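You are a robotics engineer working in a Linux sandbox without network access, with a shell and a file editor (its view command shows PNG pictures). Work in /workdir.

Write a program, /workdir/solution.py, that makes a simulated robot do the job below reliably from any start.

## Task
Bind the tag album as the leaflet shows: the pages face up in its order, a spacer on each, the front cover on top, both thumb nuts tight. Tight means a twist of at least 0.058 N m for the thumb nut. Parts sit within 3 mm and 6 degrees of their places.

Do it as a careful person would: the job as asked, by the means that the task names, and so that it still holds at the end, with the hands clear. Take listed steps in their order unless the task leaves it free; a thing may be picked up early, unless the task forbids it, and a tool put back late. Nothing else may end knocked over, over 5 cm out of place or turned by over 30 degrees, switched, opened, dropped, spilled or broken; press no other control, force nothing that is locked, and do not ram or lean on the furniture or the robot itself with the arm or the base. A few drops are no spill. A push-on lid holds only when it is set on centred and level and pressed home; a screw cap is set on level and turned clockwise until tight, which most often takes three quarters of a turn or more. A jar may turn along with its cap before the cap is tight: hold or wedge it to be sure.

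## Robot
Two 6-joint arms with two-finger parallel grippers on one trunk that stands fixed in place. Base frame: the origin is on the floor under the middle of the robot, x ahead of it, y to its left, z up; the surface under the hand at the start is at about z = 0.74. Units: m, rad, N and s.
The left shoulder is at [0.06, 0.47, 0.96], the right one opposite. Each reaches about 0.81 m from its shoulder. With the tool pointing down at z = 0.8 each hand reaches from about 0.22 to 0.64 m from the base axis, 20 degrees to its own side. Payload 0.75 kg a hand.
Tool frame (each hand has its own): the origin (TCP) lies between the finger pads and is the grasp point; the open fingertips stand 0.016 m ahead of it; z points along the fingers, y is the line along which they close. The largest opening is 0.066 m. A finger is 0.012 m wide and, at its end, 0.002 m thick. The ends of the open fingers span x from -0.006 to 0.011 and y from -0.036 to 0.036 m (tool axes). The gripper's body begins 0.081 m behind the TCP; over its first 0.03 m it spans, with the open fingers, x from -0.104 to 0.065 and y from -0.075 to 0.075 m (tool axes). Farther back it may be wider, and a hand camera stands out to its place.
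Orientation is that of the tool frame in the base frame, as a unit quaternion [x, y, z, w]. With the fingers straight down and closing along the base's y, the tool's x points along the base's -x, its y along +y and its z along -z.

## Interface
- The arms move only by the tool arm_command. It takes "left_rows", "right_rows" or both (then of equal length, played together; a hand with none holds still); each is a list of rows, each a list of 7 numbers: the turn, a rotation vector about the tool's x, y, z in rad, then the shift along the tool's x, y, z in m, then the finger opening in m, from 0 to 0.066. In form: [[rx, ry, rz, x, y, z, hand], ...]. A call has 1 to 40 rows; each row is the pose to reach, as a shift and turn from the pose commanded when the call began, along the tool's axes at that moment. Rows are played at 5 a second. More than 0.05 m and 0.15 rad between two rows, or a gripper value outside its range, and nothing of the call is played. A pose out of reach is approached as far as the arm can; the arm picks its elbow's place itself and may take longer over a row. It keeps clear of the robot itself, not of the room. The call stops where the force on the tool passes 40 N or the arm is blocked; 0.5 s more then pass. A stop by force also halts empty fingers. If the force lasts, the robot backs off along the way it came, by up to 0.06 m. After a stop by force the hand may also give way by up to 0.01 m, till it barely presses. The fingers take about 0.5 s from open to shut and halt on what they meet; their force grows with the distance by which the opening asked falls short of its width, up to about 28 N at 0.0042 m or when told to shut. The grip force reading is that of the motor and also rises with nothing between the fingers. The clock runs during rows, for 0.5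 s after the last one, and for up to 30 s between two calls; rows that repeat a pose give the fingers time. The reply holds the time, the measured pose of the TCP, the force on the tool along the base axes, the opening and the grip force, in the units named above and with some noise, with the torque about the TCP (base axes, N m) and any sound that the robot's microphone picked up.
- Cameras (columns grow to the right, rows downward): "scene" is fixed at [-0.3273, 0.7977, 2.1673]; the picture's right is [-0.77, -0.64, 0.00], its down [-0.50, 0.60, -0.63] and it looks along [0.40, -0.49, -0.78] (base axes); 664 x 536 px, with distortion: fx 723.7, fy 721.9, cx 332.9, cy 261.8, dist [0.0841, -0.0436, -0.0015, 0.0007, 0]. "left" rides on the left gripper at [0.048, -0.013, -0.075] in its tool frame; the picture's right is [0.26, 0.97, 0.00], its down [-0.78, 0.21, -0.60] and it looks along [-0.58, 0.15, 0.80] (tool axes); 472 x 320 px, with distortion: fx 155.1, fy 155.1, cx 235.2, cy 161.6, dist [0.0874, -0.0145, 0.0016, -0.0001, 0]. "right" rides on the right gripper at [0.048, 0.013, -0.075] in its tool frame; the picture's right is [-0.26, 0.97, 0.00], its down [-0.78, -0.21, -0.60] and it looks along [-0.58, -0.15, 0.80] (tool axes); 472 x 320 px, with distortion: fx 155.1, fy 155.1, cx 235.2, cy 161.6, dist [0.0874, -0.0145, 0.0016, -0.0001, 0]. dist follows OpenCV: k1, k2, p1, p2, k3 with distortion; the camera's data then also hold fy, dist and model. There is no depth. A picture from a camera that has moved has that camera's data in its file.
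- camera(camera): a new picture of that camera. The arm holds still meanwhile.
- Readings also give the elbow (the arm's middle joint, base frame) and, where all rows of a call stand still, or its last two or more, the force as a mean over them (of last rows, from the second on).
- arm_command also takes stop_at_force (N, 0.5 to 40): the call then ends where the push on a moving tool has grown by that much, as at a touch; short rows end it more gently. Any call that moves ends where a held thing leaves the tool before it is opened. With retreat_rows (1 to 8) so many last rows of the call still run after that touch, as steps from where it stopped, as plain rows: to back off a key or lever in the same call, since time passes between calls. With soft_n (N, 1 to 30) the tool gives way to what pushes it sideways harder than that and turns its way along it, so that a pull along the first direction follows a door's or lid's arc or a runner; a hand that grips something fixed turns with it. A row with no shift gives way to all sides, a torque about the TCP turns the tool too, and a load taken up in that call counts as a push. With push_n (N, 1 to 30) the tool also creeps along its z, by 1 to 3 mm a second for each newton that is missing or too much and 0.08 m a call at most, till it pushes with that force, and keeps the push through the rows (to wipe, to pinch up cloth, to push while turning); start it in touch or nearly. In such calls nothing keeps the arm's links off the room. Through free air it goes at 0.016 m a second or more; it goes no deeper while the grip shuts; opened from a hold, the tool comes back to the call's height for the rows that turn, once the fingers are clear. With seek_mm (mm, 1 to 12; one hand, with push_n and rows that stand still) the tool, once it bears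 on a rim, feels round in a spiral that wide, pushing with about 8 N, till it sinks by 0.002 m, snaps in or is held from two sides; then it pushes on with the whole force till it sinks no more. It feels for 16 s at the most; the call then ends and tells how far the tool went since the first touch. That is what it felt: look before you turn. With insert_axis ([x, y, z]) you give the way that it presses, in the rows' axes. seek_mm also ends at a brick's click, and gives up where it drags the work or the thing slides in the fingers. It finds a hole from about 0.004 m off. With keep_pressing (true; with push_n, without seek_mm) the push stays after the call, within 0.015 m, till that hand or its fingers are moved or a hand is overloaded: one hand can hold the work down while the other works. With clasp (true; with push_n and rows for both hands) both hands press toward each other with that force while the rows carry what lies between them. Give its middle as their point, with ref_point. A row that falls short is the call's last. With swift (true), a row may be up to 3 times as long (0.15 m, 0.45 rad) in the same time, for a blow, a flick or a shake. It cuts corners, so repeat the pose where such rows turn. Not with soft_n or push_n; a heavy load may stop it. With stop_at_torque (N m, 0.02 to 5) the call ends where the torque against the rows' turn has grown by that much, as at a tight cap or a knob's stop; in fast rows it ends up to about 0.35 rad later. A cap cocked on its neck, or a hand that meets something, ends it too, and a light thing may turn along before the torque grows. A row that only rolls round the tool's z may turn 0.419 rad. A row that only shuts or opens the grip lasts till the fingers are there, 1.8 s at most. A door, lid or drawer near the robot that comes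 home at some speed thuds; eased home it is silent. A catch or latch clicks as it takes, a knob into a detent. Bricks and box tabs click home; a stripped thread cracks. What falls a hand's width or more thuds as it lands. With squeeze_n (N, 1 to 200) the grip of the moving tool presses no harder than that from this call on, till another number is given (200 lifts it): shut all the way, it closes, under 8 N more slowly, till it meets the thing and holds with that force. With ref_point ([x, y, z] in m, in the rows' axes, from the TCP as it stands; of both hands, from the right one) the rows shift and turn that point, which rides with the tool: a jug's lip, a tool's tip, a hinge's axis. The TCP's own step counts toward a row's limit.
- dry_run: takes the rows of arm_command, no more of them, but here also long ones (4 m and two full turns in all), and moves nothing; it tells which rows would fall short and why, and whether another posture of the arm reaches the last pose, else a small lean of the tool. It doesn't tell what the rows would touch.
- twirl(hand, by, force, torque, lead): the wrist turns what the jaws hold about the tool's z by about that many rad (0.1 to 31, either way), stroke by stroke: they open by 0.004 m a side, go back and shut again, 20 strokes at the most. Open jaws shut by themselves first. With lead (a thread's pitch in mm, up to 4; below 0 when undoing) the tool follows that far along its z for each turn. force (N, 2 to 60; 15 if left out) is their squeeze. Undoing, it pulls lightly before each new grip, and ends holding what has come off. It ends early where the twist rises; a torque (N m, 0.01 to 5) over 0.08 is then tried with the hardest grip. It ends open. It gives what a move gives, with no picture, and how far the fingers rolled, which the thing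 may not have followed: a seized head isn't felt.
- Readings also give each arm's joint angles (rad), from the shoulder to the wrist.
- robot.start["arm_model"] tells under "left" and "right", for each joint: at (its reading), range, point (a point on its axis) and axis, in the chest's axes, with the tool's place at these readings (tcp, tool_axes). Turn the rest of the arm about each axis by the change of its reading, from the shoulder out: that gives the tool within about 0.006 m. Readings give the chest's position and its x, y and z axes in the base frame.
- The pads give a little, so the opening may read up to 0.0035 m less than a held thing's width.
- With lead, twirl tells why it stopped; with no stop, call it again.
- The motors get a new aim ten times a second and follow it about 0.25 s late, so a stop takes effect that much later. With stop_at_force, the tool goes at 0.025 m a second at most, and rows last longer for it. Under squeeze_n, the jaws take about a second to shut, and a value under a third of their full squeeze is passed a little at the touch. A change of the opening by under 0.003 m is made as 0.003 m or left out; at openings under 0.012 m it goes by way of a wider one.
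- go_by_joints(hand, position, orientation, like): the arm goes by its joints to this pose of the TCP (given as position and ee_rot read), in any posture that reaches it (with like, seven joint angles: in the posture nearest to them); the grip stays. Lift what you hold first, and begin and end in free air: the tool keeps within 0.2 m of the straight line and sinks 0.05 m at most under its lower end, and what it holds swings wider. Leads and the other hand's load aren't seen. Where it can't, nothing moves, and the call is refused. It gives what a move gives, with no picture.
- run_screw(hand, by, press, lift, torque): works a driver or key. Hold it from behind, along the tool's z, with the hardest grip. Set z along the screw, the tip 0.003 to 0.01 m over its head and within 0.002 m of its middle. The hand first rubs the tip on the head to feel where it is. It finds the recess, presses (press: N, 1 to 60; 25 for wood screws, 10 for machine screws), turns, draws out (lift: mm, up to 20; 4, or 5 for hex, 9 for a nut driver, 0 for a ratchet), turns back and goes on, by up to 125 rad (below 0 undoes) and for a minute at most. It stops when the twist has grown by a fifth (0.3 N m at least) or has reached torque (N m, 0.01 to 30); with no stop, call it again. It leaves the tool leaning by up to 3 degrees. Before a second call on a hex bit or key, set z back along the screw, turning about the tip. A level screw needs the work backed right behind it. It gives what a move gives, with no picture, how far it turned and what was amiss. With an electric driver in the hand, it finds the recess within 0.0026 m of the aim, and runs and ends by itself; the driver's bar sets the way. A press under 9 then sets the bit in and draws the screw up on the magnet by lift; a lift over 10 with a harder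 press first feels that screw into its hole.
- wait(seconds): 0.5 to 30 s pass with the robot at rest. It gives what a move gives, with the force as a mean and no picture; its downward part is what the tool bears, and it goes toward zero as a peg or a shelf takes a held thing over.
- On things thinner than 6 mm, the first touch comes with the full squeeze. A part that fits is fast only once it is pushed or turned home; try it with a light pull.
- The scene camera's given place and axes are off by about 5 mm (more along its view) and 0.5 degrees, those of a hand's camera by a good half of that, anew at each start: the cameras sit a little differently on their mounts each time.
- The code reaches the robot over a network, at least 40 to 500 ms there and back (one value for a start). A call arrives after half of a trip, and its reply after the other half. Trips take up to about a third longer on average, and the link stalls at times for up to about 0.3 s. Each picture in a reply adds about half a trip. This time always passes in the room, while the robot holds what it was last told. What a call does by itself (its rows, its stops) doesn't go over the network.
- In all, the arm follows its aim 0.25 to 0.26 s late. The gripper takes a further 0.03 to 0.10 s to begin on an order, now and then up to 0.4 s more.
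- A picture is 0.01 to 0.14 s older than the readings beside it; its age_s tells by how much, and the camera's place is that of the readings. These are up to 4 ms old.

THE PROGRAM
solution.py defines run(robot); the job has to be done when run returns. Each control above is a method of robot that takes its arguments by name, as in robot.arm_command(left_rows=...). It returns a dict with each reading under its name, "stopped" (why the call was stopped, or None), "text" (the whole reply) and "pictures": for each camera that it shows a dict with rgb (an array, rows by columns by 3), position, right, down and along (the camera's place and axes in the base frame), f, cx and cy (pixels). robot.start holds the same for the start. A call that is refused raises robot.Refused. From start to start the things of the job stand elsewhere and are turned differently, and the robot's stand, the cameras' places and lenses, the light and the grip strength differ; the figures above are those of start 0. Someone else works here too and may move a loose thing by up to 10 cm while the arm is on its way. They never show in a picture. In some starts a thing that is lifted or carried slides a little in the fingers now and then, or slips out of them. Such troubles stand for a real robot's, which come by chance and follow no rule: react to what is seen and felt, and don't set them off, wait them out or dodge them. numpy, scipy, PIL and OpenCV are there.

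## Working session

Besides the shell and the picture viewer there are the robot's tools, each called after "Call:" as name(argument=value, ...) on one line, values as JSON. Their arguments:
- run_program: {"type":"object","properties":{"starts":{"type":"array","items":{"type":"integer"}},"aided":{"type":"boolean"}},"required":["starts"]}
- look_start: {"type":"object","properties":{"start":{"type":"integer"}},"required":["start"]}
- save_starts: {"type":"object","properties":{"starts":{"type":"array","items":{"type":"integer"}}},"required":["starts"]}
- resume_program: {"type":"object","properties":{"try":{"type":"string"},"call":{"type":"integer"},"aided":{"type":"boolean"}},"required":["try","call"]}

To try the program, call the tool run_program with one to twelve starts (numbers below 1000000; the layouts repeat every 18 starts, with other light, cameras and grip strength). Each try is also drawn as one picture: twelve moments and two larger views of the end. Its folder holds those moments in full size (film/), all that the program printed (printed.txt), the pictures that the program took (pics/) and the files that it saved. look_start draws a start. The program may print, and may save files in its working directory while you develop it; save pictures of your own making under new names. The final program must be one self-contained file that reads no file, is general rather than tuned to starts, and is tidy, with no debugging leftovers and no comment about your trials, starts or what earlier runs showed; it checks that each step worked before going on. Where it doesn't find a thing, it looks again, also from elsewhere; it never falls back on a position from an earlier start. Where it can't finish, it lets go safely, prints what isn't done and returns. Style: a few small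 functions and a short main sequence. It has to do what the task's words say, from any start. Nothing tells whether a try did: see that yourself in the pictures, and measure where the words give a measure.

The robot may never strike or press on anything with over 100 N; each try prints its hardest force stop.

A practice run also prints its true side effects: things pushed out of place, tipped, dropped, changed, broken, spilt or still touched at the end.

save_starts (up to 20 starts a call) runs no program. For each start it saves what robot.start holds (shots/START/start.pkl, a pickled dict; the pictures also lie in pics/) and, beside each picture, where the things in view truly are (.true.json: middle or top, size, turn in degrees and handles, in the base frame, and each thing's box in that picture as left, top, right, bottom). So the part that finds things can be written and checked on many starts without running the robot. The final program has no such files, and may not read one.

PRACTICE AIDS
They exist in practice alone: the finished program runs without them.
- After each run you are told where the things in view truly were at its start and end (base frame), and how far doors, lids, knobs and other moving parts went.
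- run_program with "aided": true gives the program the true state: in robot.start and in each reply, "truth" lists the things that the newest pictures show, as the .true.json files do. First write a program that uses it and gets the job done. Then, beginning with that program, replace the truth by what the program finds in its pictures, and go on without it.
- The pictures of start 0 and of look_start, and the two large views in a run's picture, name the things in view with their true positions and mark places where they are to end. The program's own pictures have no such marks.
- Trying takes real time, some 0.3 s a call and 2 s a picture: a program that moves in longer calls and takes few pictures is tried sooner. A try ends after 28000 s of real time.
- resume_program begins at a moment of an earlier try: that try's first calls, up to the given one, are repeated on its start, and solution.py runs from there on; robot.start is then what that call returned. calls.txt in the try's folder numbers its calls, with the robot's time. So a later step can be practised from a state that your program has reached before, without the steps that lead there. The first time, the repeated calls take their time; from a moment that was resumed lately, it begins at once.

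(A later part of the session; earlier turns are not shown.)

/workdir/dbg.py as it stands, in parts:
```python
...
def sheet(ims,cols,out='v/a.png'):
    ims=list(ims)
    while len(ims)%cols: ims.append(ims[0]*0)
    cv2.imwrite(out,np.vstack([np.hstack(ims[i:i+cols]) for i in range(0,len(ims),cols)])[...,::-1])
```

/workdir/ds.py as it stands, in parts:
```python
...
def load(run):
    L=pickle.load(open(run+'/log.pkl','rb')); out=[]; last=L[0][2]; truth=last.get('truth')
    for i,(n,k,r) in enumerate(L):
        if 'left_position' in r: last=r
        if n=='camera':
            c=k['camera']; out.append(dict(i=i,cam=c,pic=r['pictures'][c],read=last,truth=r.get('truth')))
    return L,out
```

```bash
cd /workdir; cat src/c_view.py src/d_arm.py
```

```text
# ---------------------------------------------------------------- pictures

def fingers(opening):
    return [(FINGER + (0, opening / 2, 0)) * (1, side, 1) for side in (-1, 1)]


class View:
    """One picture of a hand's camera. Poses given to it are in the camera's frame."""

    def __init__(self, shot):
        self.shot, self.screens = shot, []
        self.rgb = np.asarray(shot["rgb"], np.float32)
        light = np.log(cv2.GaussianBlur(self.rgb, (0, 0), 0.6) + 8)
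        bright = light.mean(-1)
        lit = (bright > 4.0).astype(np.float32)
        around = cv2.blur(bright * lit + 0.005, (91, 91)) / cv2.blur(lit + 0.001, (91, 91))
        look = np.stack([light[..., 0] - light[..., 1], light[..., 2] - light[..., 1], bright - around], -1)
        scale = np.float32((0.09, 0.1, 0.3))
        odds = np.float32(list(COLOURS.values())) / scale
        odds = np.moveaxis(look / scale @ odds.T - (odds ** 2).sum(1) / 2, -1, 0)
        odds = np.exp(odds - odds.max(0))
        self.maps = dict(zip(COLOURS, odds / odds.sum(0)))
        self.maps["yellow"] += self.maps["brass"]

    def pixels(self, points):
        depth = np.maximum(points[..., 2], 1e-3)
        x, y = points[..., 0] / depth, points[..., 1] / depth
        k1, k2, p1, p2, k3 = self.shot["dist"]
        r = np.minimum(x * x + y * y, 4.0)
        grow = 1 + r * (k1 + r * (k2 + r * k3))
        return np.stack([self.shot["f"] * (x * grow + 2 * p1 * x * y + p2 * (r + 2 * x * x)) + self.shot["cx"],
                         self.shot["fy"] * (y * grow + p1 * (r + 2 * y * y) + 2 * p2 * x * y) + self.shot["cy"]], -1)

    def screen(self, corners):
        """Notes a convex body that hides what lies behind it."""
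        self.screens.append(ConvexHull(corners[:, :2] / corners[:, 2:]).equations)

    def shows(self, points, margin=3):
        rays = points / np.maximum(points[..., 2:], 1e-3)
        at = self.pixels(points)
        free = ((at > margin) & (at < np.array(self.rgb.shape[1::-1]) - margin)).all(-1)
        for sides in self.screens:
            free &= (rays @ sides.T).max(-1) > margin / self.shot["f"]
        return free

    def sample(self, image, at):
        if image.ndim == 3:
            return np.stack([self.sample(image[..., c], at) for c in range(3)], -1)
        return map_coordinates(image, (at[..., 1], at[..., 0]), order=1, mode="nearest")

    def outline(self, T, piece, sense):
        """Points on the outline of a convex piece, their pixels, and the normals that lead off the part."""
        corners = carry(T, piece)
        rays = corners[:, :2] / np.maximum(corners[:, 2:], 1e-3)
        ring = cv2.convexHull(rays.astype(np.float32), returnPoints=False)[:, 0]
        ring = np.r_[ring, ring[0]]
        length = np.r_[0, np.cumsum(norm(np.diff(rays[ring], axis=0), axis=1))] * self.shot["f"]
        marks = np.linspace(0, length[-1], int(np.clip(length[-1] / 2.5, 8, 160)), endpoint=False)
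        points = np.stack([np.interp(marks + np.c_[[-1.5, 0, 1.5]], length, piece[ring, i], period=length[-1])
                           for i in range(3)], -1)
        before, at, after = self.pixels(carry(T, points))
        along = after - before
        smooth = norm(along, axis=1) > 0.92 * (norm(at - before, axis=1) + norm(after - at, axis=1))
        normals = sense * along[:, ::-1] * (1, -1) / (norm(along, axis=1)[:, None] + 1e-9)
        keep = smooth & self.shows(carry(T, points[1]))
        return points[1][keep], at[keep], normals[keep]

    def edges(self, at, normals, colour, reach):
        """How far along each normal the part's colour ends, and whether there is a clear edge."""
        steps = np.arange(-reach - 2, reach + 2.1, 0.5)
        line = at[:, None] + normals[:, None] * steps[:, None]
        aside = normals[:, None, ::-1] * (0.7, -0.7)
        rgb = (self.sample(self.rgb, line + aside) + self.sample(self.rgb, line - aside)) / 2
        like = self.sample(self.maps[colour], line)
        jump = norm(rgb[:, 5:-1] - rgb[:, 1:-5], axis=-1)
        inner = jump[:, 1:-1]
        worth = np.sqrt(inner) * (0.3 + np.maximum(like[:, :-8] - like[:, 8:], -0.25))
        worth *= (inner >= jump[:, :-2]) * (inner >= jump[:, 2:]) * np.exp(-0.5 * (steps[4:-4] / reach) ** 2)
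        rows, best = np.arange(len(at)), worth.argmax(1)
        a, b, c = (jump[rows, best + k] for k in range(3))
        offset = steps[4:-4][best] + 0.25 * (c - a) / np.maximum(2 * b - a - c, 1e-3)
        return offset, (worth[rows, best] > 0) & (b > 10)

    def fit(self, T, pieces, colour, prior, spread, reaches=(4, 3, 2, 2)):
        """Lays outlines on the picture's edges. Gives the pose, what the edges alone tell, and their support."""
        for reach in reaches:
            points, at, normals = (np.concatenate(p) for p in zip(*(self.outline(T, *piece) for piece in pieces)))
            if len(points) < 8:
                return None
            offset, clear = self.edges(at, normals, colour, reach)
            J = slope(lambda d: (self.pixels(carry(T @ nudge(d), points)) * normals).sum(1), 6)[1]
            step, firm = np.zeros(6), inv(spread)
            for scale in (reach, reach / 2, reach / 4, reach / 4):
                weight = clear / (1 + ((offset - J @ step) / scale) ** 2) / 0.7 ** 2
                known, pull = J.T @ (J * weight[:, None]), J.T @ (weight * offset)
                step = np.linalg.solve(known + firm, pull + firm @ twist(inv(T) @ prior))
            T = T @ nudge(step)
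        good = clear & (np.abs(offset - J @ step) < 0.9)
        self.last = (at + normals * offset[:, None], at + normals * (J @ step)[:, None], good, normals, points)
        return T, known, pull - known @ step, good.mean()


def match(sights, shape, colour, reach, swing, taken=()):
    """The shift (within reach along x and y) and turn (within swing) that best lay a shape on its colour.

    Each sight is a picture with the same unshifted pose as it lies before that camera. Taken are bodies,
    in that pose's frame, that account for the colour where they lie.
    """
    cell = max(np.max(reach) / 250, shape.radius / 50, 0.7 * MM)
    size, span = int((shape.radius + 5 * MM) / cell), (np.ones(2) * reach / cell).astype(int)
    x, y = np.meshgrid(*(np.arange(-size - n, size + n + 1) * cell for n in span))
    plane, total, weights = np.stack([x, y, 0 * x], -1), 0, 1e-6
    for view, T in sights:
        points = carry(T, plane + shape.middle - (0, 0, shape.thick / 2))
        like = view.maps[colour] - (0 if shape.label is None else 0.5 * view.maps["white"])
        weight = view.shows(points, 1) / norm(points, axis=-1) ** 4
        total, weights = total + weight * view.sample(like, view.pixels(points)), weights + weight
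    like, window = (total / weights).astype(np.float32), plane[span[1]:-span[1], span[0]:-span[0]]
    for body in taken:
        corners = cv2.convexHull(((body - shape.middle)[:, :2] / cell + span + size).round().astype(np.int32))
        cv2.fillConvexPoly(like, corners, 0)
    steps = 0 if shape is NUT else int(swing * shape.radius / (2 * cell))
    best = (-np.inf,)
    for yaw in np.arange(-steps, steps + 1) * swing / max(steps, 1):
        scores = cv2.matchTemplate(like, stencil(shape, carry(flat(yaw=-yaw), window)), cv2.TM_CCORR)
        _, score, _, place = cv2.minMaxLoc(scores)
        best = max(best, (score, *(place - span) * cell, yaw))
    score, dx, dy, yaw = best
    return pose(shape.middle) @ flat(dx, dy, 0, yaw) @ pose(-shape.middle), score


def stencil(shape, points):
    """Weights that favour a shape's face and count against its label and its surroundings."""
    def beyond(box):
        return (np.abs(points + shape.middle - box.mean(0)) - np.ptp(box, axis=0) / 2)[..., :2].max(-1)

    out = norm(points, axis=-1) - shape.radius if shape is NUT else beyond(shape.body)
    against = [(out > MM) & (out < 5 * MM)] + ([] if shape.label is None else [beyond(shape.label) < 0])
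    face = (out < 0) & ~against[-1]
    return (face / face.sum() - sum(a / a.sum() for a in against) / len(against)).astype(np.float32)


# ---------------------------------------------------------------- the arms

JOINTS = [0, 1, 3, 4, 5, 6]
DROOP = np.array([0, -12, 4, 0, -4, 0]) * 1e-3
FRICTION = np.array([2.5, 17, 8.5, 3, 3.5, 3.5]) * 1e-3
DOWN = np.diag([-1.0, 1, -1, 1])
OPEN = 0.066
# errors of an arm: joint zeros, sag under its weight, local remainder, camera mount
ERRORS = np.r_[0.02, 0.02, 0.02, 0.04, 0.04, 0.05, 0.04, 0.04, 0.05, [0.0012] * 3, [0.005] * 3, [0.003] * 3, [0.005] * 3]
LOCAL = slice(9, 15)


class Trouble(Exception):
    """A step that cannot be done."""


class Arm:
    """Joint readings on one side, true poses on the other, and the errors that lie between them."""

    def __init__(self, robot, side, errors):
        self.robot, self.side, self.errors = robot, side, errors
        start, model = robot.start, robot.start["arm_model"][side]
        self.rest, self.limits, self.axes, self.points = (np.array(model[key])[JOINTS]
                                                          for key in ("at", "range", "axis", "point"))
        self.points += start["chest position"]
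        self.axes /= norm(self.axes, axis=1)[:, None]
        self.tool = pose(np.add(model["tcp"], start["chest position"]),
                         Rotation.from_matrix(np.transpose(model["tool_axes"])).as_rotvec())
        self.lead, self.friction, self.grip = DROOP.copy(), FRICTION.copy(), OPEN
        self.read(start)
        shot = start["pictures"][side]
        lens = pose(shot["position"], Rotation.from_matrix(np.c_[shot["right"], shot["down"], shot["along"]]).as_rotvec())
        self.lens = inv(self.forward(self.q)) @ lens

    def forward(self, q):
        T = np.eye(4)
        for axis, point, angle in zip(self.axes, self.points, q - self.rest):
            joint = pose(turn=axis * angle)
            joint[:3, 3] = point - joint[:3, :3] @ point
            T = T @ joint
        return T @ self.tool

    def hand(self, q=None, errors=None):
        """True pose of the tool."""
        q, e = self.q if q is None else q, self.errors if errors is None else errors
        upper, fore, tool = np.sin(np.cumsum(q[[1, 2, 4]]) + (0.2, 0, 0)) * (0.3, 0.3, 0.2)
        bend = e[:6].copy()
        bend[[1, 2, 4]] += e[6:9] * (upper + 0.6 * fore + 0.25 * tool - 0.35, fore + 0.4 * tool - 0.25, tool)
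        T = self.forward(q + bend)
        return pose(T[:3, 3] + e[9:12], e[12:15]) @ pose(-T[:3, 3]) @ T

    def mount(self, errors=None):
        e = self.errors if errors is None else errors
        return pose(e[15:18]) @ self.lens @ pose(turn=e[18:21])

    def solve(self, goal, q, chain=None):
        chain, q = chain or self.hand, np.array(q, float)
        for _ in range(25):
            miss, J = slope(lambda d: twist(inv(goal) @ chain(q + d)), 6)
            step = np.linalg.solve(J.T @ J + 1e-7 * np.eye(6), J.T @ miss)
            q -= step / max(1, 2 * np.abs(step).max())
            if np.abs(miss).max() < 1e-3:
                break
        return q

    def read(self, reply):
        get = lambda key: reply[f"{self.side}_{key}"]
        told = pose(get("position"), Rotation.from_quat(get("ee_rot")).as_rotvec())
        self.q = self.solve(told, np.array(get("joint angles"))[JOINTS], self.forward)
        self.width, self.reply = get("width"), reply

    def plan(self, goal):
        """Joint readings for a true pose, or None if it is out of comfortable reach."""
        wrist = carry(goal, np.array([0, 0, -0.2])) - self.points[1]
        if norm(wrist) > 0.61:
            return None
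        bearing = np.arctan2(wrist[1], wrist[0]) * self.axes[0, 2]
        seed = np.array([bearing, 0.5, 1.5, 0, 1.1, 0])
        seed[5] = -heading(inv(self.hand(seed)) @ goal)
        q = self.solve(goal, seed)
        q[5] = (q[5] + np.pi) % (2 * np.pi) - np.pi
        inside = (q > self.limits[:, 0] + 0.1).all() and (q < self.limits[:, 1] - 0.1).all()
        return q if inside and q[2] > 0.55 and q[4] > 0.25 and norm(twist(inv(goal) @ self.hand(q))) < 1e-3 else None

    def command(self, rows, **options):
        reply = self.robot.arm_command(**{self.side + "_rows": [[*map(float, row), self.grip] for row in rows]}, **options)
        self.read(reply)
        return reply["stopped"]

    def drive(self, path, **options):
        """Follows joint readings. Each aim leads its joint by the friction that the joint has to overcome."""
        start, last, lead, way = self.q, self.q, self.lead, np.zeros(6)
        band = self.friction * (1, 0.4 + 0.85 * np.sin(path[-1][1] + 0.2), 1, 1, 1, 1)
        aims = [last + lead]
        for q in path:
            moving = np.abs(q - last) > 4e-4
            way, last = np.where(moving, np.sign(q - last), way), np.where(moving, q, last)
            lead = np.where(moving, DROOP + way * band, lead)
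            step = twist(inv(self.forward(aims[-1])) @ self.forward(last + lead))
            aims += list(np.linspace(aims[-1], last + lead, 2 + int(max(norm(step[:3]) / 0.045, norm(step[3:]) / 0.14)))[1:])
        aims += aims[-1:] * 2
        for first in range(0, len(aims) - 1, 20):
            base = inv(self.forward(aims[first]))
            stopped = self.command([np.roll(twist(base @ self.forward(aim)), 3) for aim in aims[first + 1:first + 21]], **options)
            if stopped:
                self.lead = DROOP.copy()
                return stopped
        turned = (way * (self.lead - DROOP) < 0) & (np.abs(last - start) < 0.1)
        self.friction = np.clip(self.friction + 0.25 * turned * way * (last - self.q), FRICTION * 0.4, FRICTION * 1.8)
        moved = way * (self.q - start) > 1e-3
        self.lead = np.where(moved, lead, np.clip(aims[-1] - self.q, DROOP - band, DROOP + band))
        return None

    def move(self, goal, pivot=(0, 0, 0), pace=0.025, **options):
        """Takes the tool to a true pose; the pivot, a point in the tool's frame, goes in a straight line."""
        here, end = self.hand(), self.plan(goal)
        if end is None:
            raise Trouble(f"the {self.side} hand cannot reach {goal[:3, 3].round(3)}")
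        pivot = np.array(pivot, float)
        a, b = carry(here, pivot), carry(goal, pivot)
        path = []
        for s in np.linspace(0, 1, 2 + int(max(norm(b - a) / pace, np.abs(end - self.q).max() / 0.12)))[1:]:
            q = self.q + s * (end - self.q)
            T = self.hand(q)
            path.append(self.solve(pose(a + s * (b - a) - carry(T, pivot)) @ T, q))
        return self.drive(path, **options)

    def settle(self, goal, within=MM, tries=4, **options):
        """Moves, and corrects what the soft joints leave undone."""
        for _ in range(tries):
            self.move(goal, **options)
            miss = twist(inv(goal) @ self.hand())
            if norm(miss[:2]) < within and abs(miss[2]) < 1.5 * within and norm(miss[3:]) < 20 * within:
                return True
        return False

    def fingers_to(self, opening, squeeze=12):
        self.grip = opening
        self.command(np.zeros((3, 6)), squeeze_n=squeeze)
```

```bash
cd /workdir; cat src/e_world.py src/f_survey.py src/g_grasp.py; cat solution.py dev.py ds.py dbg.py
```

```text
# ---------------------------------------------------------------- what is known of the room

LYING = [0.03, 0.03, 0.0003, 0.002, 0.002, 0.2]


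class Thing:
    def __init__(self, name, shape, colour):
        self.name, self.shape, self.colour = name, shape, colour
        self.pose, self.slot, self.loose = None, None, True


class World:
    """A Kalman filter over both arms' errors and the poses of the things."""

    def __init__(self, robot, things):
        self.robot, self.things, size = robot, things, len(ERRORS)
        self.arms = [Arm(robot, side, np.zeros(size)) for side in ("left", "right")]
        for i, arm in enumerate(self.arms):
            arm.slot, arm.seen_from = np.arange(size) + i * size, arm.q
        for i, thing in enumerate(things):
            thing.slot = np.arange(6) + 2 * size + 6 * i
        self.forget()

    def forget(self):
        self.spread = np.diag(np.r_[ERRORS, ERRORS, np.zeros(6 * len(self.things))] ** 2)
        for thing in self.things:
            thing.pose = None

    def place(self, thing, T, doubt):
        thing.pose = T
        self.spread[thing.slot] = self.spread[:, thing.slot] = 0
        self.spread[thing.slot, thing.slot] = np.square(doubt)

    def loosen(self, thing, shift, turn):
        self.spread[thing.slot, thing.slot] += np.square([shift, shift, 0, 0, 0, turn])

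    def view(self, arm, shot=None):
        view = View(shot or self.robot.camera(camera=arm.side)["pictures"][arm.side])
        keep, local = np.exp(-0.03 - norm(arm.q - arm.seen_from) / 0.8), arm.slot[LOCAL]
        arm.errors[LOCAL] *= keep
        self.spread[local] *= keep
        self.spread[:, local] *= keep
        self.spread[local, local] += (1 - keep ** 2) * ERRORS[LOCAL] ** 2
        arm.seen_from = arm.q
        for finger in fingers(arm.width):
            view.screen(carry(inv(arm.mount()), np.r_[finger[:4], finger[:4] + 2.2 * (finger[4:] - finger[:4])]))
        return view

    def absorb(self, view, slots, predict, start, pieces, colour, needed, **options):
        """Fits outlines near their predicted pose and, given enough support, learns from the fit."""
        def linear(change):
            T = predict(change)
            H = slope(lambda d: twist(inv(T) @ predict(change + d)), len(slots))[1]
            return T, H, H @ self.spread[np.ix_(slots, slots)] @ H.T + 1e-10 * np.eye(6)

        change = np.zeros(len(self.spread))
        prior, H, spread = linear(change[slots])
        found = view.fit(start, pieces, colour, prior, spread, **options)
        self.last = (found, prior, spread)
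        if found is None or found[3] < needed:
            return False
        T, known, pull, _ = found
        for _ in range(3):
            guess, H, spread = linear(change[slots])
            link, damp = self.spread[:, slots] @ H.T, inv(np.eye(6) + known @ spread)
            change = link @ damp @ (pull + known @ (twist(inv(guess) @ T) + H @ change[slots]))
        self.spread -= link @ damp @ known @ link.T
        self.spread = (self.spread + self.spread.T) / 2
        for arm in self.arms:
            arm.errors += change[arm.slot]
        for thing in self.things:
            if thing.pose is not None:
                thing.pose = thing.pose @ nudge(change[thing.slot])
        return True

    def see_fingers(self, arm, view):
        view.screens = []
        return self.absorb(view, arm.slot, lambda d: inv(arm.mount(arm.errors + d)), inv(arm.mount()),
                           [(finger, 1) for finger in fingers(arm.width)], "black", 0.4, reaches=(12, 8, 4, 2, 2))

    def seen(self, arm, thing):
        """The thing's pose before the arm's camera, as a function of changes in the arm's errors and its pose."""
        def predict(d):
            errors = arm.errors + d[:-6]
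            return inv(arm.hand(errors=errors) @ arm.mount(errors)) @ thing.pose @ nudge(d[-6:])
        return np.r_[arm.slot, thing.slot], predict

    def before(self, arm):
        """Turns poses in the room into poses before the arm's camera."""
        return inv(arm.hand() @ arm.mount())

    def see(self, arm, view, thing, reach=0.012, swing=0.12):
        """Looks for a thing close to where it is thought to be."""
        T = self.before(arm) @ thing.pose
        if not in_sight(view, T, thing.shape):
            return False
        shift, score = match([(view, T)], thing.shape, thing.colour, reach, swing)
        self.score = score
        return score > 0.3 and self.absorb(view, *self.seen(arm, thing), T @ shift, thing.shape.pieces, thing.colour, 0.55)

    def search(self, sights, thing, level, middle=(0.45, 0), reach=(0.22, 0.5), doubt=LYING):
        """Looks for a thing in a whole area, in pictures given with the room as it lies before their cameras."""
        shape = thing.shape
        start = flat(*middle, level + shape.thick) @ pose(-shape.middle)
        taken = [carry(inv(start) @ other.pose, other.shape.body) for other in self.things
                 if other is not thing and other.pose is not None and other.colour == thing.colour]
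        shift, score = match([(view, before @ start) for view, before in sights], shape, thing.colour, reach, np.pi, taken)
        self.score = score
        self.place(thing, start @ shift if score > 0.4 else None, doubt)
        return thing.pose is not None


def in_sight(view, T, shape, share=0.55):
    points = carry(T, shape.middle + (shape.body - shape.middle) * np.linspace(0.2, 1, 5)[:, None, None])
    return points[..., 2].min() > 0.03 and points[..., 2].mean() < 0.33 and view.shows(points).mean() > share


# ---------------------------------------------------------------- finding the parts

ORDER = ["pink", "yellow", "green", "blue", "purple"]
LOOKOUTS = [(0.36, 0.24, 0.92, 0), (0.47, 0.28, 0.90, 0), (0.45, 0.33, 0.90, -1.57), (0.48, 0.20, 0.89, -1.57),
            (0.42, 0.16, 0.90, 1.2), (0.41, 0.07, 0.90, 0)]


def over(arm, x, y, z, yaw):
    """A pose with the fingers down, given for the left arm and mirrored for the right."""
    side = np.sign(arm.points[0, 1])
    return flat(x, y * side, z, yaw * side) @ DOWN


def park(arm):
    rise(arm, 0.87)
    arm.move(over(arm, 0.36, 0.34, 0.93, 0), pace=0.04)


def rise(arm, height):
    here = arm.hand()
    if here[2, 3] < height - 0.005:
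        arm.move(pose((0, 0, height - here[2, 3])) @ here)


def survey(world):
    """Pictures from several places teach the arms' errors; a second pass over them then finds all parts."""
    sights = []
    for arm in world.arms:
        park(arm)
    for arm in world.arms:
        for lookout in LOOKOUTS:
            arm.settle(over(arm, *lookout), 0.004, 2, pace=0.04)
            sights.append((arm, arm.reply, world.robot.camera(camera=arm.side)["pictures"][arm.side]))
        park(arm)
    learn(world, sights)


def learn(world, sights):
    now = [arm.reply for arm in world.arms]
    pages = [thing for thing in world.things if thing.shape is PAGE]
    for wanted, reach in ((pages, 0.04), (world.things, 0.015)):
        views = []
        for arm, reply, shot in sights:
            arm.read(reply)
            views.append((world.view(arm, shot), world.before(arm)))
        world.forget()
        for thing in wanted:
            level = {NUT: BOARD, BACK: TABLE}.get(thing.shape, RISER)
            world.search(views, thing, level, reach=(0.22, 0.16 if thing.shape is BACK else 0.5))
            print(thing.name, round(world.score, 2), end='; ')
        for arm, reply, shot in sights:
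            arm.read(reply)
            world.see_fingers(arm, world.view(arm, shot))
            view = world.view(arm, shot)
            for thing in wanted:
                if thing.pose is not None:
                    world.see(arm, view, thing, reach, 0.2)
    for arm, reply in zip(world.arms, now):
        arm.read(reply)


def parts():
    return ([Thing(colour + " page", PAGE, colour) for colour in ORDER]
            + [Thing("back cover", BACK, "teal"), Thing("front cover", FRONT, "teal")]
            + [Thing("spacer", SPACER, "brown") for _ in ORDER] + [Thing("thumb nut", NUT, "yellow") for _ in range(2)])


# ---------------------------------------------------------------- taking and moving parts

def up(height):
    return pose((0, 0, height))


def hold_at(x, z, yaw=0.0, lean=0.0, y=0.0):
    """A tool pose in a part's frame, with the middle of the fingertips at (x, y, z)."""
    return flat(x, y, z, yaw) @ pose(turn=(0, lean, 0)) @ DOWN @ pose((-0.003, 0, -0.0157 - 0.005 * abs(np.sin(lean))))


def look(world, arm, thing, others=True):
    view = world.view(arm)
    world.loosen(thing, 0.001, 0.01)
    found = world.see(arm, view, thing)
    for other in world.things if others else ():
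        if other is not thing and other.pose is not None and other.loose:
            world.see(arm, view, other)
    return found


def take(world, arm, thing, grasp, opening=OPEN, squeeze=12):
    rise(arm, 0.84)
    arm.grip = opening
    for height in (0.07, 0.03):
        arm.settle(up(height) @ thing.pose @ grasp, 0.003, 2)
        print('look', look(world, arm, thing))
    arm.settle(up(0.014) @ thing.pose @ grasp, 0.0015)
    print('look', look(world, arm, thing))
    arm.settle(thing.pose @ grasp, pace=0.005)
    print('miss', twist(inv(thing.pose @ grasp) @ arm.hand()) * 1e3)
    print('look', look(world, arm, thing))
    arm.fingers_to(0.0, squeeze)
    print('width', arm.width, arm.reply[arm.side + '_grasp_force'])
    return inv(arm.hand()) @ thing.pose


def in_hand(world, arm, view, thing, held):
    """Where a held thing now lies in the tool's frame, or None if it is not there."""
    before = inv(arm.mount())
    shift, score = match([(view, before @ held)], thing.shape, thing.colour, 0.012, 0.1)
    doubt = np.diag([0.004, 0.001, 0.002, 0.03, 0.08, 0.02]) ** 2
    found = view.fit(before @ held @ shift, thing.shape.pieces, thing.colour, before @ held, doubt)
    print('in hand', round(score, 2), found and (round(found[3], 2), twist(inv(before @ held) @ found[0]) * 1e3))
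    return arm.mount() @ found[0] if found and found[3] > 0.5 else None
import sys
sys.path.insert(0,'/workdir')
from dev import Logged
from lib import *
np.set_printoptions(precision=1,suppress=True,linewidth=200)
def tr(robot,name):
    T=robot.log[-1][2].get('truth') or []
    print([(t['centre'],t['yaw'],t['tilt']) for t in T if t['name']==name])
def run(robot):
    robot=Logged(robot)
    try:
        W=World(robot,parts()); survey(W); print(); L,R=W.arms; back=W.things[5]
        g=hold_at(0,0.025,np.pi)
        held=take(W,L,back,g); L.move(up(0.03)@L.hand(),pace=0.01)
        in_hand(W,L,W.view(L),back,held); tr(robot,'back cover')
        goal=flat(0.32,-0.02,TABLE+0.003,np.pi/2)
        print(L.plan(goal@inv(held)))
        L.settle(up(0.03)@goal@inv(held),0.003)
        in_hand(W,L,W.view(L),back,held); tr(robot,'back cover')
        L.settle(up(0.001)@goal@inv(held),pace=0.006); L.fingers_to(OPEN); W.place(back,goal,LYING)
        L.move(up(0.05)@L.hand()); print(look(W,L,back),twist(inv(goal)@back.pose)*1e3); tr(robot,'back cover')
        pink=W.things[0]; held=take(W,L,pink,hold_at(0.025,-0.006)); L.move(up(0.05)@L.hand(),pace=0.01)
        held=in_hand(W,L,W.view(L),pink,held); pink.pose=None
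        for s in (0.05,0.018):
            L.settle(back.pose@pose((s,0,POST+0.0025+0.004))@inv(held)); in_hand(W,L,W.view(L),pink,held); tr(robot,'album page')
        pickle.dump((W.spread,[a.errors for a in W.arms],[t.pose for t in W.things],held),open('w.pkl','wb'))
        L.settle(back.pose@pose((0,0,POST+0.0025+0.004))@inv(held),0.0005); W.view(L); tr(robot,'album page')
        L.settle(back.pose@pose((0,0,POST-0.008))@inv(held),tries=1,pace=0.003); in_hand(W,L,W.view(L),pink,held); tr(robot,'album page')
        L.settle(back.pose@pose((0,0,0.0025+0.005))@inv(held),tries=1,pace=0.005); in_hand(W,L,W.view(L),pink,held); tr(robot,'album page')
        L.fingers_to(OPEN); L.move(up(0.06)@L.hand(),pace=0.01); W.view(L); tr(robot,'album page'); tr(robot,'back cover')
    finally: robot.save()
import pickle
import pickle, numpy as np
class Logged:
    """Development proxy: records every call and reply."""
    def __init__(s,robot):
        s._r=robot; s.start=robot.start; s.Refused=robot.Refused; s.log=[('start',{},s._clean(robot.start))]; s.extra=None
    def _clean(s,r):
        return {k:(v if k!='pictures' else {a:dict(b) for a,b in v.items()}) for k,v in r.items()}
    def __getattr__(s,n):
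        f=getattr(s._r,n)
        def g(**k):
            r=f(**k); c=s._clean(r)
            if s.extra: c['extra']=s.extra()
            s.log.append((n,k,c)); return r
        return g
    def note(s,tag,**k): s.log.append(('note',dict(tag=tag,**k),{}))
    def save(s): pickle.dump(s.log,open('log.pkl','wb'))
import pickle,numpy as np
def load(run):
    L=pickle.load(open(run+'/log.pkl','rb')); out=[]; last=L[0][2]; truth=last.get('truth')
    for i,(n,k,r) in enumerate(L):
        if 'left_position' in r: last=r
        if n=='camera':
            c=k['camera']; out.append(dict(i=i,cam=c,pic=r['pictures'][c],read=last,truth=r.get('truth')))
    return L,out
import cv2,numpy as np
def draw(view,scale=4,box=None,gamma=0.75,last=None):
    im=cv2.resize((255*(view.rgb/255)**gamma).astype(np.uint8),None,fx=scale,fy=scale,interpolation=cv2.INTER_CUBIC)
    for l in (last or [view.last]):
        m,p,good=l[:3]
        for a,b,g in zip(m,p,good):
            cv2.circle(im,tuple(((b+.5)*scale*8).astype(int)),8,(0,0,255) if g else (255,0,0),-1,cv2.LINE_AA,3)
    if box is None:
        c=np.concatenate([l[1] for l in (last or [view.last])]); c=(c.min(0)+c.max(0))/2; box=(c[0],c[1],150,120)
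    x,y,w,h=box; return cv2.getRectSubPix(im,(int(w*scale),int(h*scale)),(x*scale,y*scale))
def sheet(ims,cols,out='v/a.png'):
    ims=list(ims)
    while len(ims)%cols: ims.append(ims[0]*0)
    cv2.imwrite(out,np.vstack([np.hstack(ims[i:i+cols]) for i in range(0,len(ims),cols)])[...,::-1])
```

```bash
cd /workdir; cat t17.py | head -60; cat runs/008_start3/printed.txt | head -60; ls runs/008_start3 runs/008_start3/pics | head -80
```

```text
import lib,sys,pickle,time,json,glob
from lib import *
from ds import load
from dbg import *
np.set_printoptions(precision=1,suppress=True,linewidth=200)
def truth(s):
    T=[]
    for f in glob.glob(f'shots/{int(s)%18}/pics/*.true.json'):
        for t in json.load(open(f))['things']:
            if not any(u['centre']==t['centre'] for u in T): T.append(t)
    return T
NM={PAGE:'album page',FRONT:'front cover',BACK:'back cover',SPACER:'spine spacer',NUT:'thumb nut'}
def report(W,TT):
    for th in W.things:
        if th.pose is None: print('MISSING',th.name,end='; '); continue
        c=carry(th.pose,np.array([0.0575*(th.shape.label is not None),0,0]))
        t=min([t for t in TT if t['name']==NM[th.shape]],key=lambda t:norm(c[:2]-t['centre'][:2]))
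        dy=(np.degrees(heading(th.pose))-t['yaw']+180)%360-180
        if th.shape is SPACER: dy=(dy+90)%180-90
        print(th.name.split()[0],(c[:2]-t['centre'][:2])*1e3,'' if th.shape is NUT else round(dy),end='; ')
    print()
if __name__=='__main__':
  ims=[]
  for run in sys.argv[1:]:
    L,D=load(run)
    class R: start=L[0][2]
    W=World(R,parts()); A=dict(zip(('left','right'),W.arms)); t=time.time()
    learn(W,[(A[d['cam']],d['read'],d['pic']) for d in D[:12]]); print(run,time.time()-t)
    report(W,truth(run.split('start')[1]))
    for a in W.arms: print(a.side,a.errors*1e3)
    n=0
    for d in D[6:12]:
        a=A[d['cam']]; a.read(d['read']); v=W.view(a,d['pic'])
        for th in W.things[-2:]:
            if th.pose is None or not in_sight(v,W.before(a)@th.pose,NUT) or n>5: continue
            c=v.pixels((W.before(a)@th.pose)[:3,3]); n+=1
            f=lambda im:cv2.resize(cv2.getRectSubPix(im,(30,30),tuple(c)),None,fx=4,fy=4,interpolation=cv2.INTER_CUBIC)
            ims.append(np.hstack([f(d['pic']['rgb']),f((np.stack([v.maps['brass'],v.maps['yellow'],v.maps['brown']],-1)*255).astype(np.uint8))]))
  sheet(ims,6)
pink page 0.79; yellow page 0.76; green page 0.84; blue page 0.75; purple page 0.86; pink page 0.83; yellow page 0.82; green page 0.87; blue page 0.81; purple page 0.9; back cover 0.49; front cover 0.66; spacer 0.68; spacer 0.62; spacer 0.61; spacer 0.61; spacer 0.6; thumb nut 0.67; thumb nut 0.6; 
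look False
look False
look False
miss [-0.8  1.4  2.5 -8.7  2.2 -7.6]
look False
width 0.0382 10.8
in hand 0.57 (np.float64(0.94), array([  0.8,  -1.6,  -0.4,  -5. , -33.3,  18.3]))
[([0.431, 0.041, 0.798], -85.0, 0)]
[ 1.1  0.9  1.  -0.   1.2 -0.4]
in hand 0.63 (np.float64(0.96), array([  0.7,  -1.5,  -0.4,  -1.2, -27.9,  15.9]))
[([0.319, 0.041, 0.795], 91.0, 1)]
False [0. 0. 0. 0. 0. 0.]
[([0.318, 0.038, 0.767], 91.0, 0)]
look True
look True
look True
miss [ 0.4 -0.2 -0.3  1.   0.4  5.4]
look True
width 0.0573 11.2
in hand 0.76 (np.float64(0.94), array([ 0.5,  1.1,  0.3, 28.1, -2.8, -4.9]))
in hand 0.82 (np.float64(0.92), array([ -0.4,   0.2,   0.6, -16.5,   5. ,  -1.8]))
[([0.318, 0.089, 0.801], 90.0, 0), ([0.325, -0.28, 0.76], -90.0, 0), ([0.312, 0.337, 0.76], -87.0, 0), ([0.425, -0.28, 0.76], -90.0, 0), ([0.412, 0.342, 0.76], -87.0, 0)]
in hand 0.82 (np.float64(0.95), array([ -0.3,   0.2,   0.4, -17.8,   2. ,  -2.8]))
[([0.317, 0.057, 0.8], 90.0, 0), ([0.325, -0.28, 0.76], -90.0, 0), ([0.312, 0.337, 0.76], -87.0, 0), ([0.425, -0.28, 0.76], -90.0, 0), ([0.412, 0.342, 0.76], -87.0, 0)]
[([0.318, 0.038, 0.801], 90.0, 0), ([0.325, -0.28, 0.76], -90.0, 0), ([0.312, 0.337, 0.76], -87.0, 0), ([0.425, -0.28, 0.76], -90.0, 0), ([0.412, 0.342, 0.76], -87.0, 0)]
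in hand 0.82 (np.float64(0.94), array([ -0.3,   0.1,   0.6, -10.8,   6.7,  -0.8]))
[([0.318, 0.039, 0.787], 90.0, 0), ([0.325, -0.28, 0.76], -90.0, 0), ([0.312, 0.337, 0.76], -87.0, 0), ([0.425, -0.28, 0.76], -90.0, 0), ([0.412, 0.342, 0.76], -87.0, 0)]
in hand 0.75 (np.float64(0.92), array([-0.1,  0.1,  2.1, -9.6, 57.2, -2. ]))
[([0.318, 0.038, 0.75], 90.0, 3), ([0.325, -0.28, 0.76], -90.0, 0), ([0.312, 0.337, 0.76], -87.0, 0), ([0.425, -0.28, 0.76], -90.0, 0), ([0.412, 0.342, 0.76], -87.0, 0)]
[([0.315, 0.038, 0.747], 90.0, 0), ([0.325, -0.28, 0.76], -90.0, 0), ([0.312, 0.337, 0.76], -87.0, 0), ([0.425, -0.28, 0.76], -90.0, 0), ([0.412, 0.342, 0.76], -87.0, 0)]
[([0.314, 0.039, 0.767], 90.0, 0)]
runs/008_start3:
calls.txt
film
film.png
log.pkl
pics
printed.txt
solution.py
w.pkl

runs/008_start3/pics:
000_left.json
000_left.png
000_right.json
000_right.png
000_scene.json
000_scene.png
005_left.json
005_left.png
007_left.json
007_left.png
010_left.json
010_left.png
012_left.json
012_left.png
016_left.json
016_left.png
019_left.json
019_left.png
024_right.json
024_right.png
028_right.json
028_right.png
030_right.json
030_right.png
033_right.json
033_right.png
037_right.json
037_right.png
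040_right.json
040_right.png
045_left.json
045_left.png
047_left.json
047_left.png
051_left.json
051_left.png
057_left.json
057_left.png
061_left.json
061_left.png
065_left.json
065_left.png
074_left.json
074_left.png
078_left.json
078_left.png
080_left.json
080_left.png
085_left.json
085_left.png
088_left.json
088_left.png
092_left.json
092_left.png
097_left.json
097_left.png
100_left.json
100_left.png
104_left.json
104_left.png
106_left.json
106_left.png
108_left.json
108_left.png
112_left.json
112_left.png
```

```bash
cd /workdir; cat > t19.py <<'E'
from ds import *
from dbg import *
L,P=load('runs/008_start3')
print(len(P),[p['i'] for p in P])
ims=[cv2.resize(np.asarray(p['pic']['rgb']).astype(np.uint8),None,fx=1,fy=1) for p in P[12:]]
for k,im in enumerate(ims): cv2.putText(im,str(k+12),(5,20),0,0.7,(255,0,0),2)
sheet(ims,4)
E
python3 t19.py
```

```text
30 [4, 6, 8, 10, 13, 15, 19, 22, 24, 26, 29, 31, 35, 37, 40, 45, 48, 51, 58, 61, 63, 67, 70, 73, 77, 80, 83, 85, 87, 90]
```

View /workdir/v/a.png

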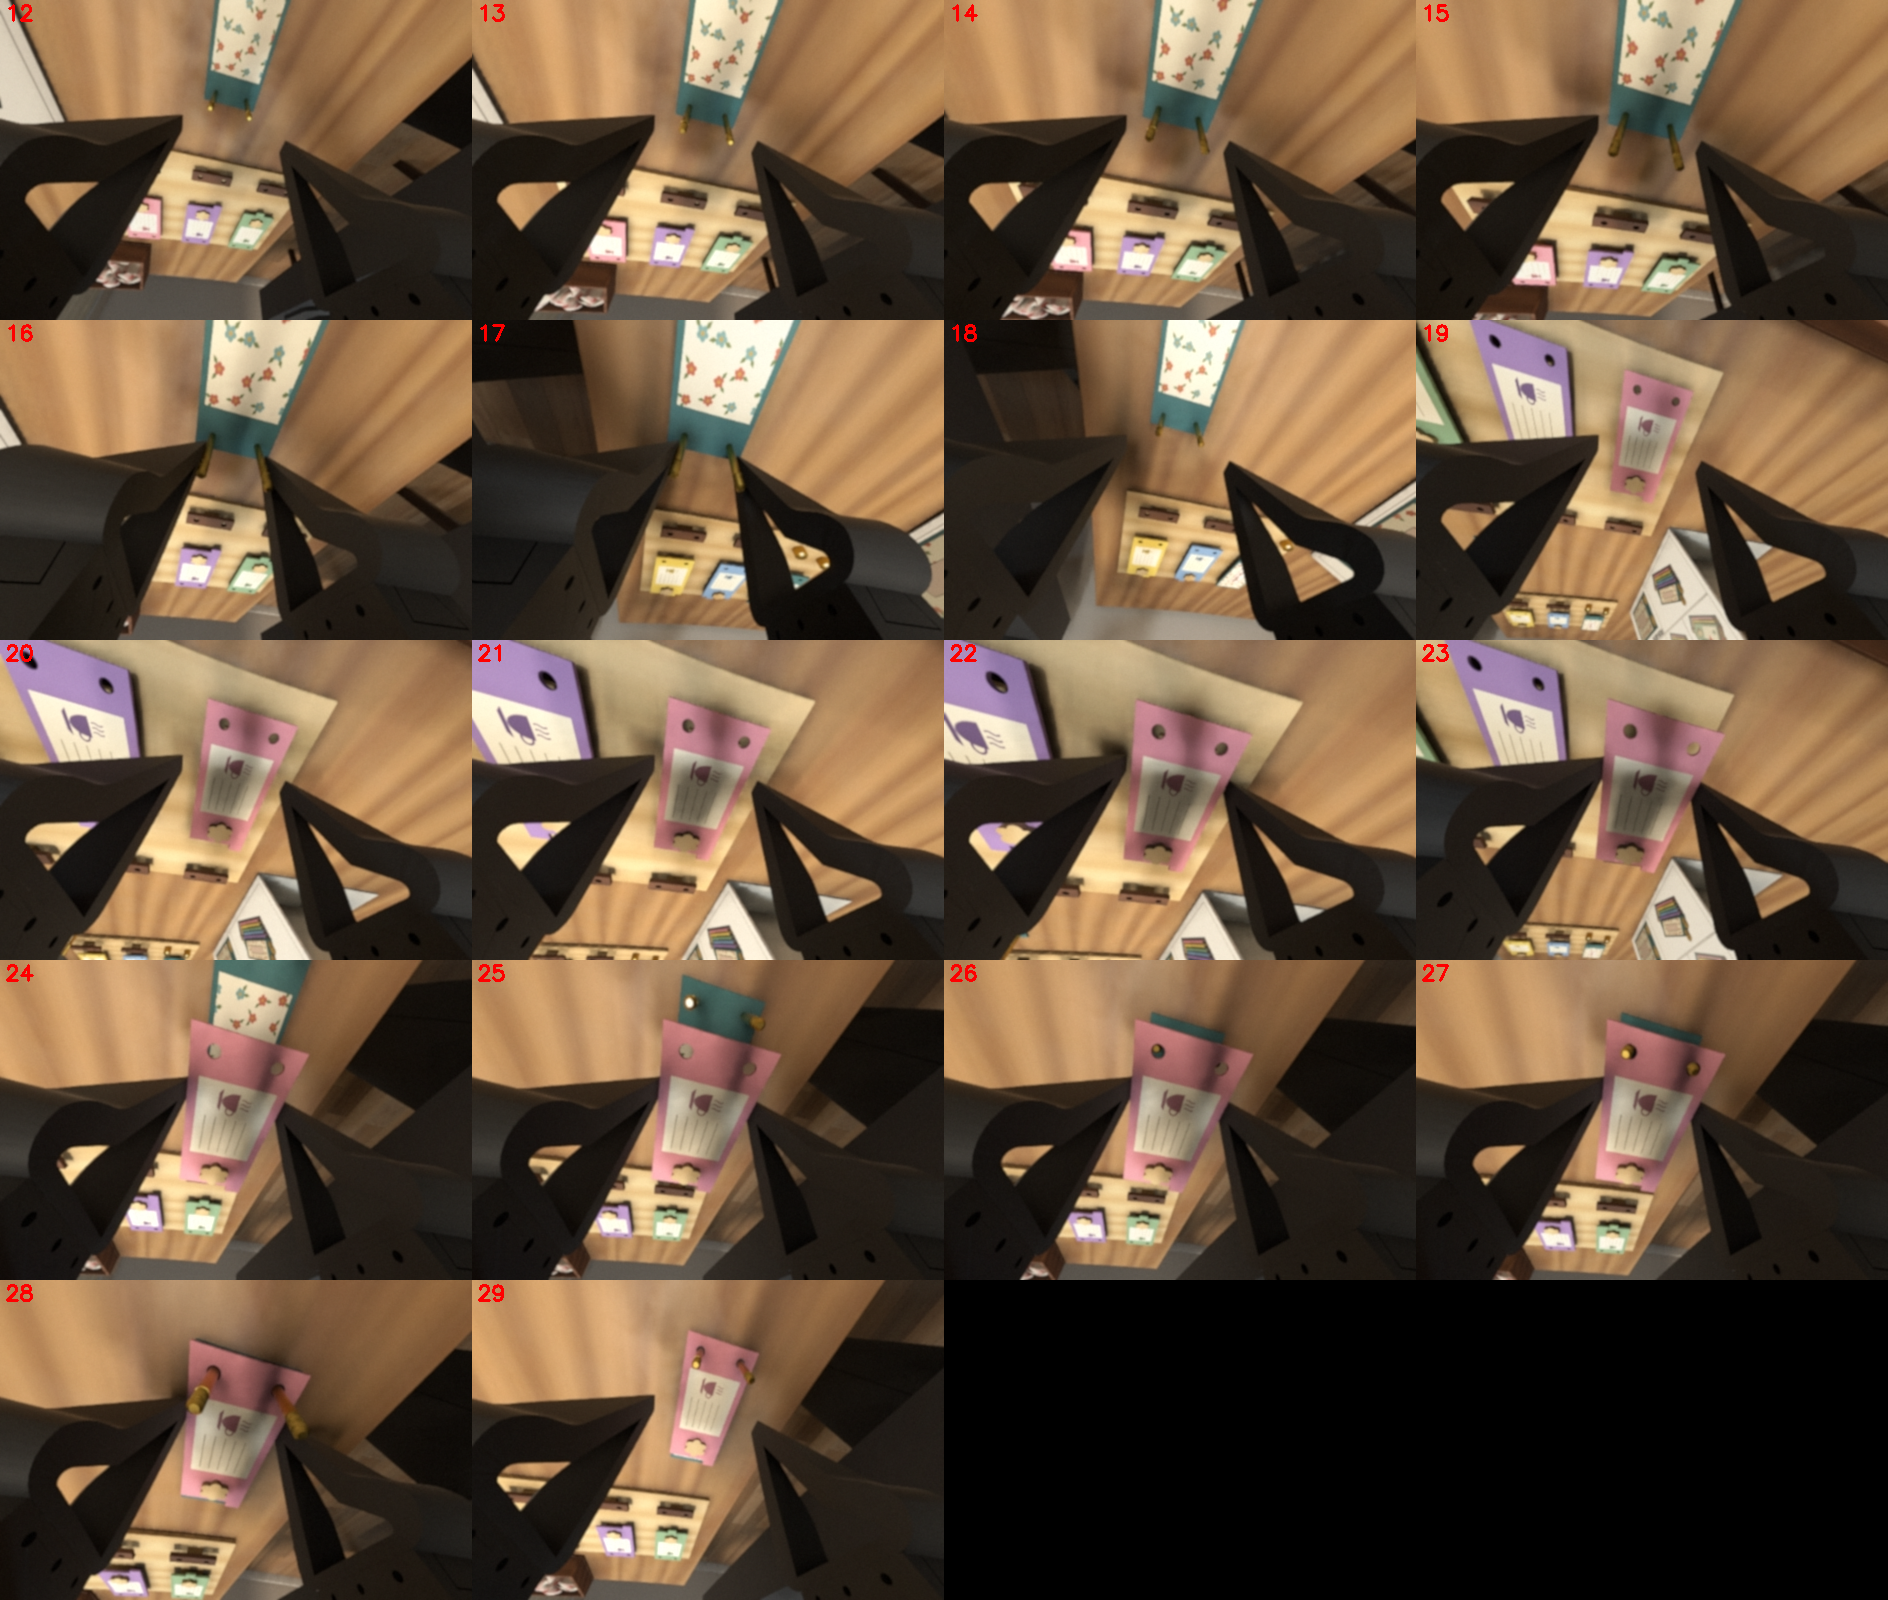

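```bash
cd /workdir; cat > t19.py <<'E'
from ds import *
from dbg import *
L,P=load('runs/008_start3')
def z(k,c,w=130,h=110,s=5):
    im=(255*(np.asarray(P[k]['pic']['rgb'])/255)**0.7).astype(np.uint8)
    return cv2.resize(cv2.getRectSubPix(im,(w,h),c),None,fx=s,fy=s,interpolation=cv2.INTER_CUBIC)
sheet([z(25,(250,62)),z(26,(245,90)),z(27,(245,90)),z(28,(245,115)),z(15,(230,135)),z(29,(245,90))],3)
E
python3 t19.py
```

```text
(no output)
```

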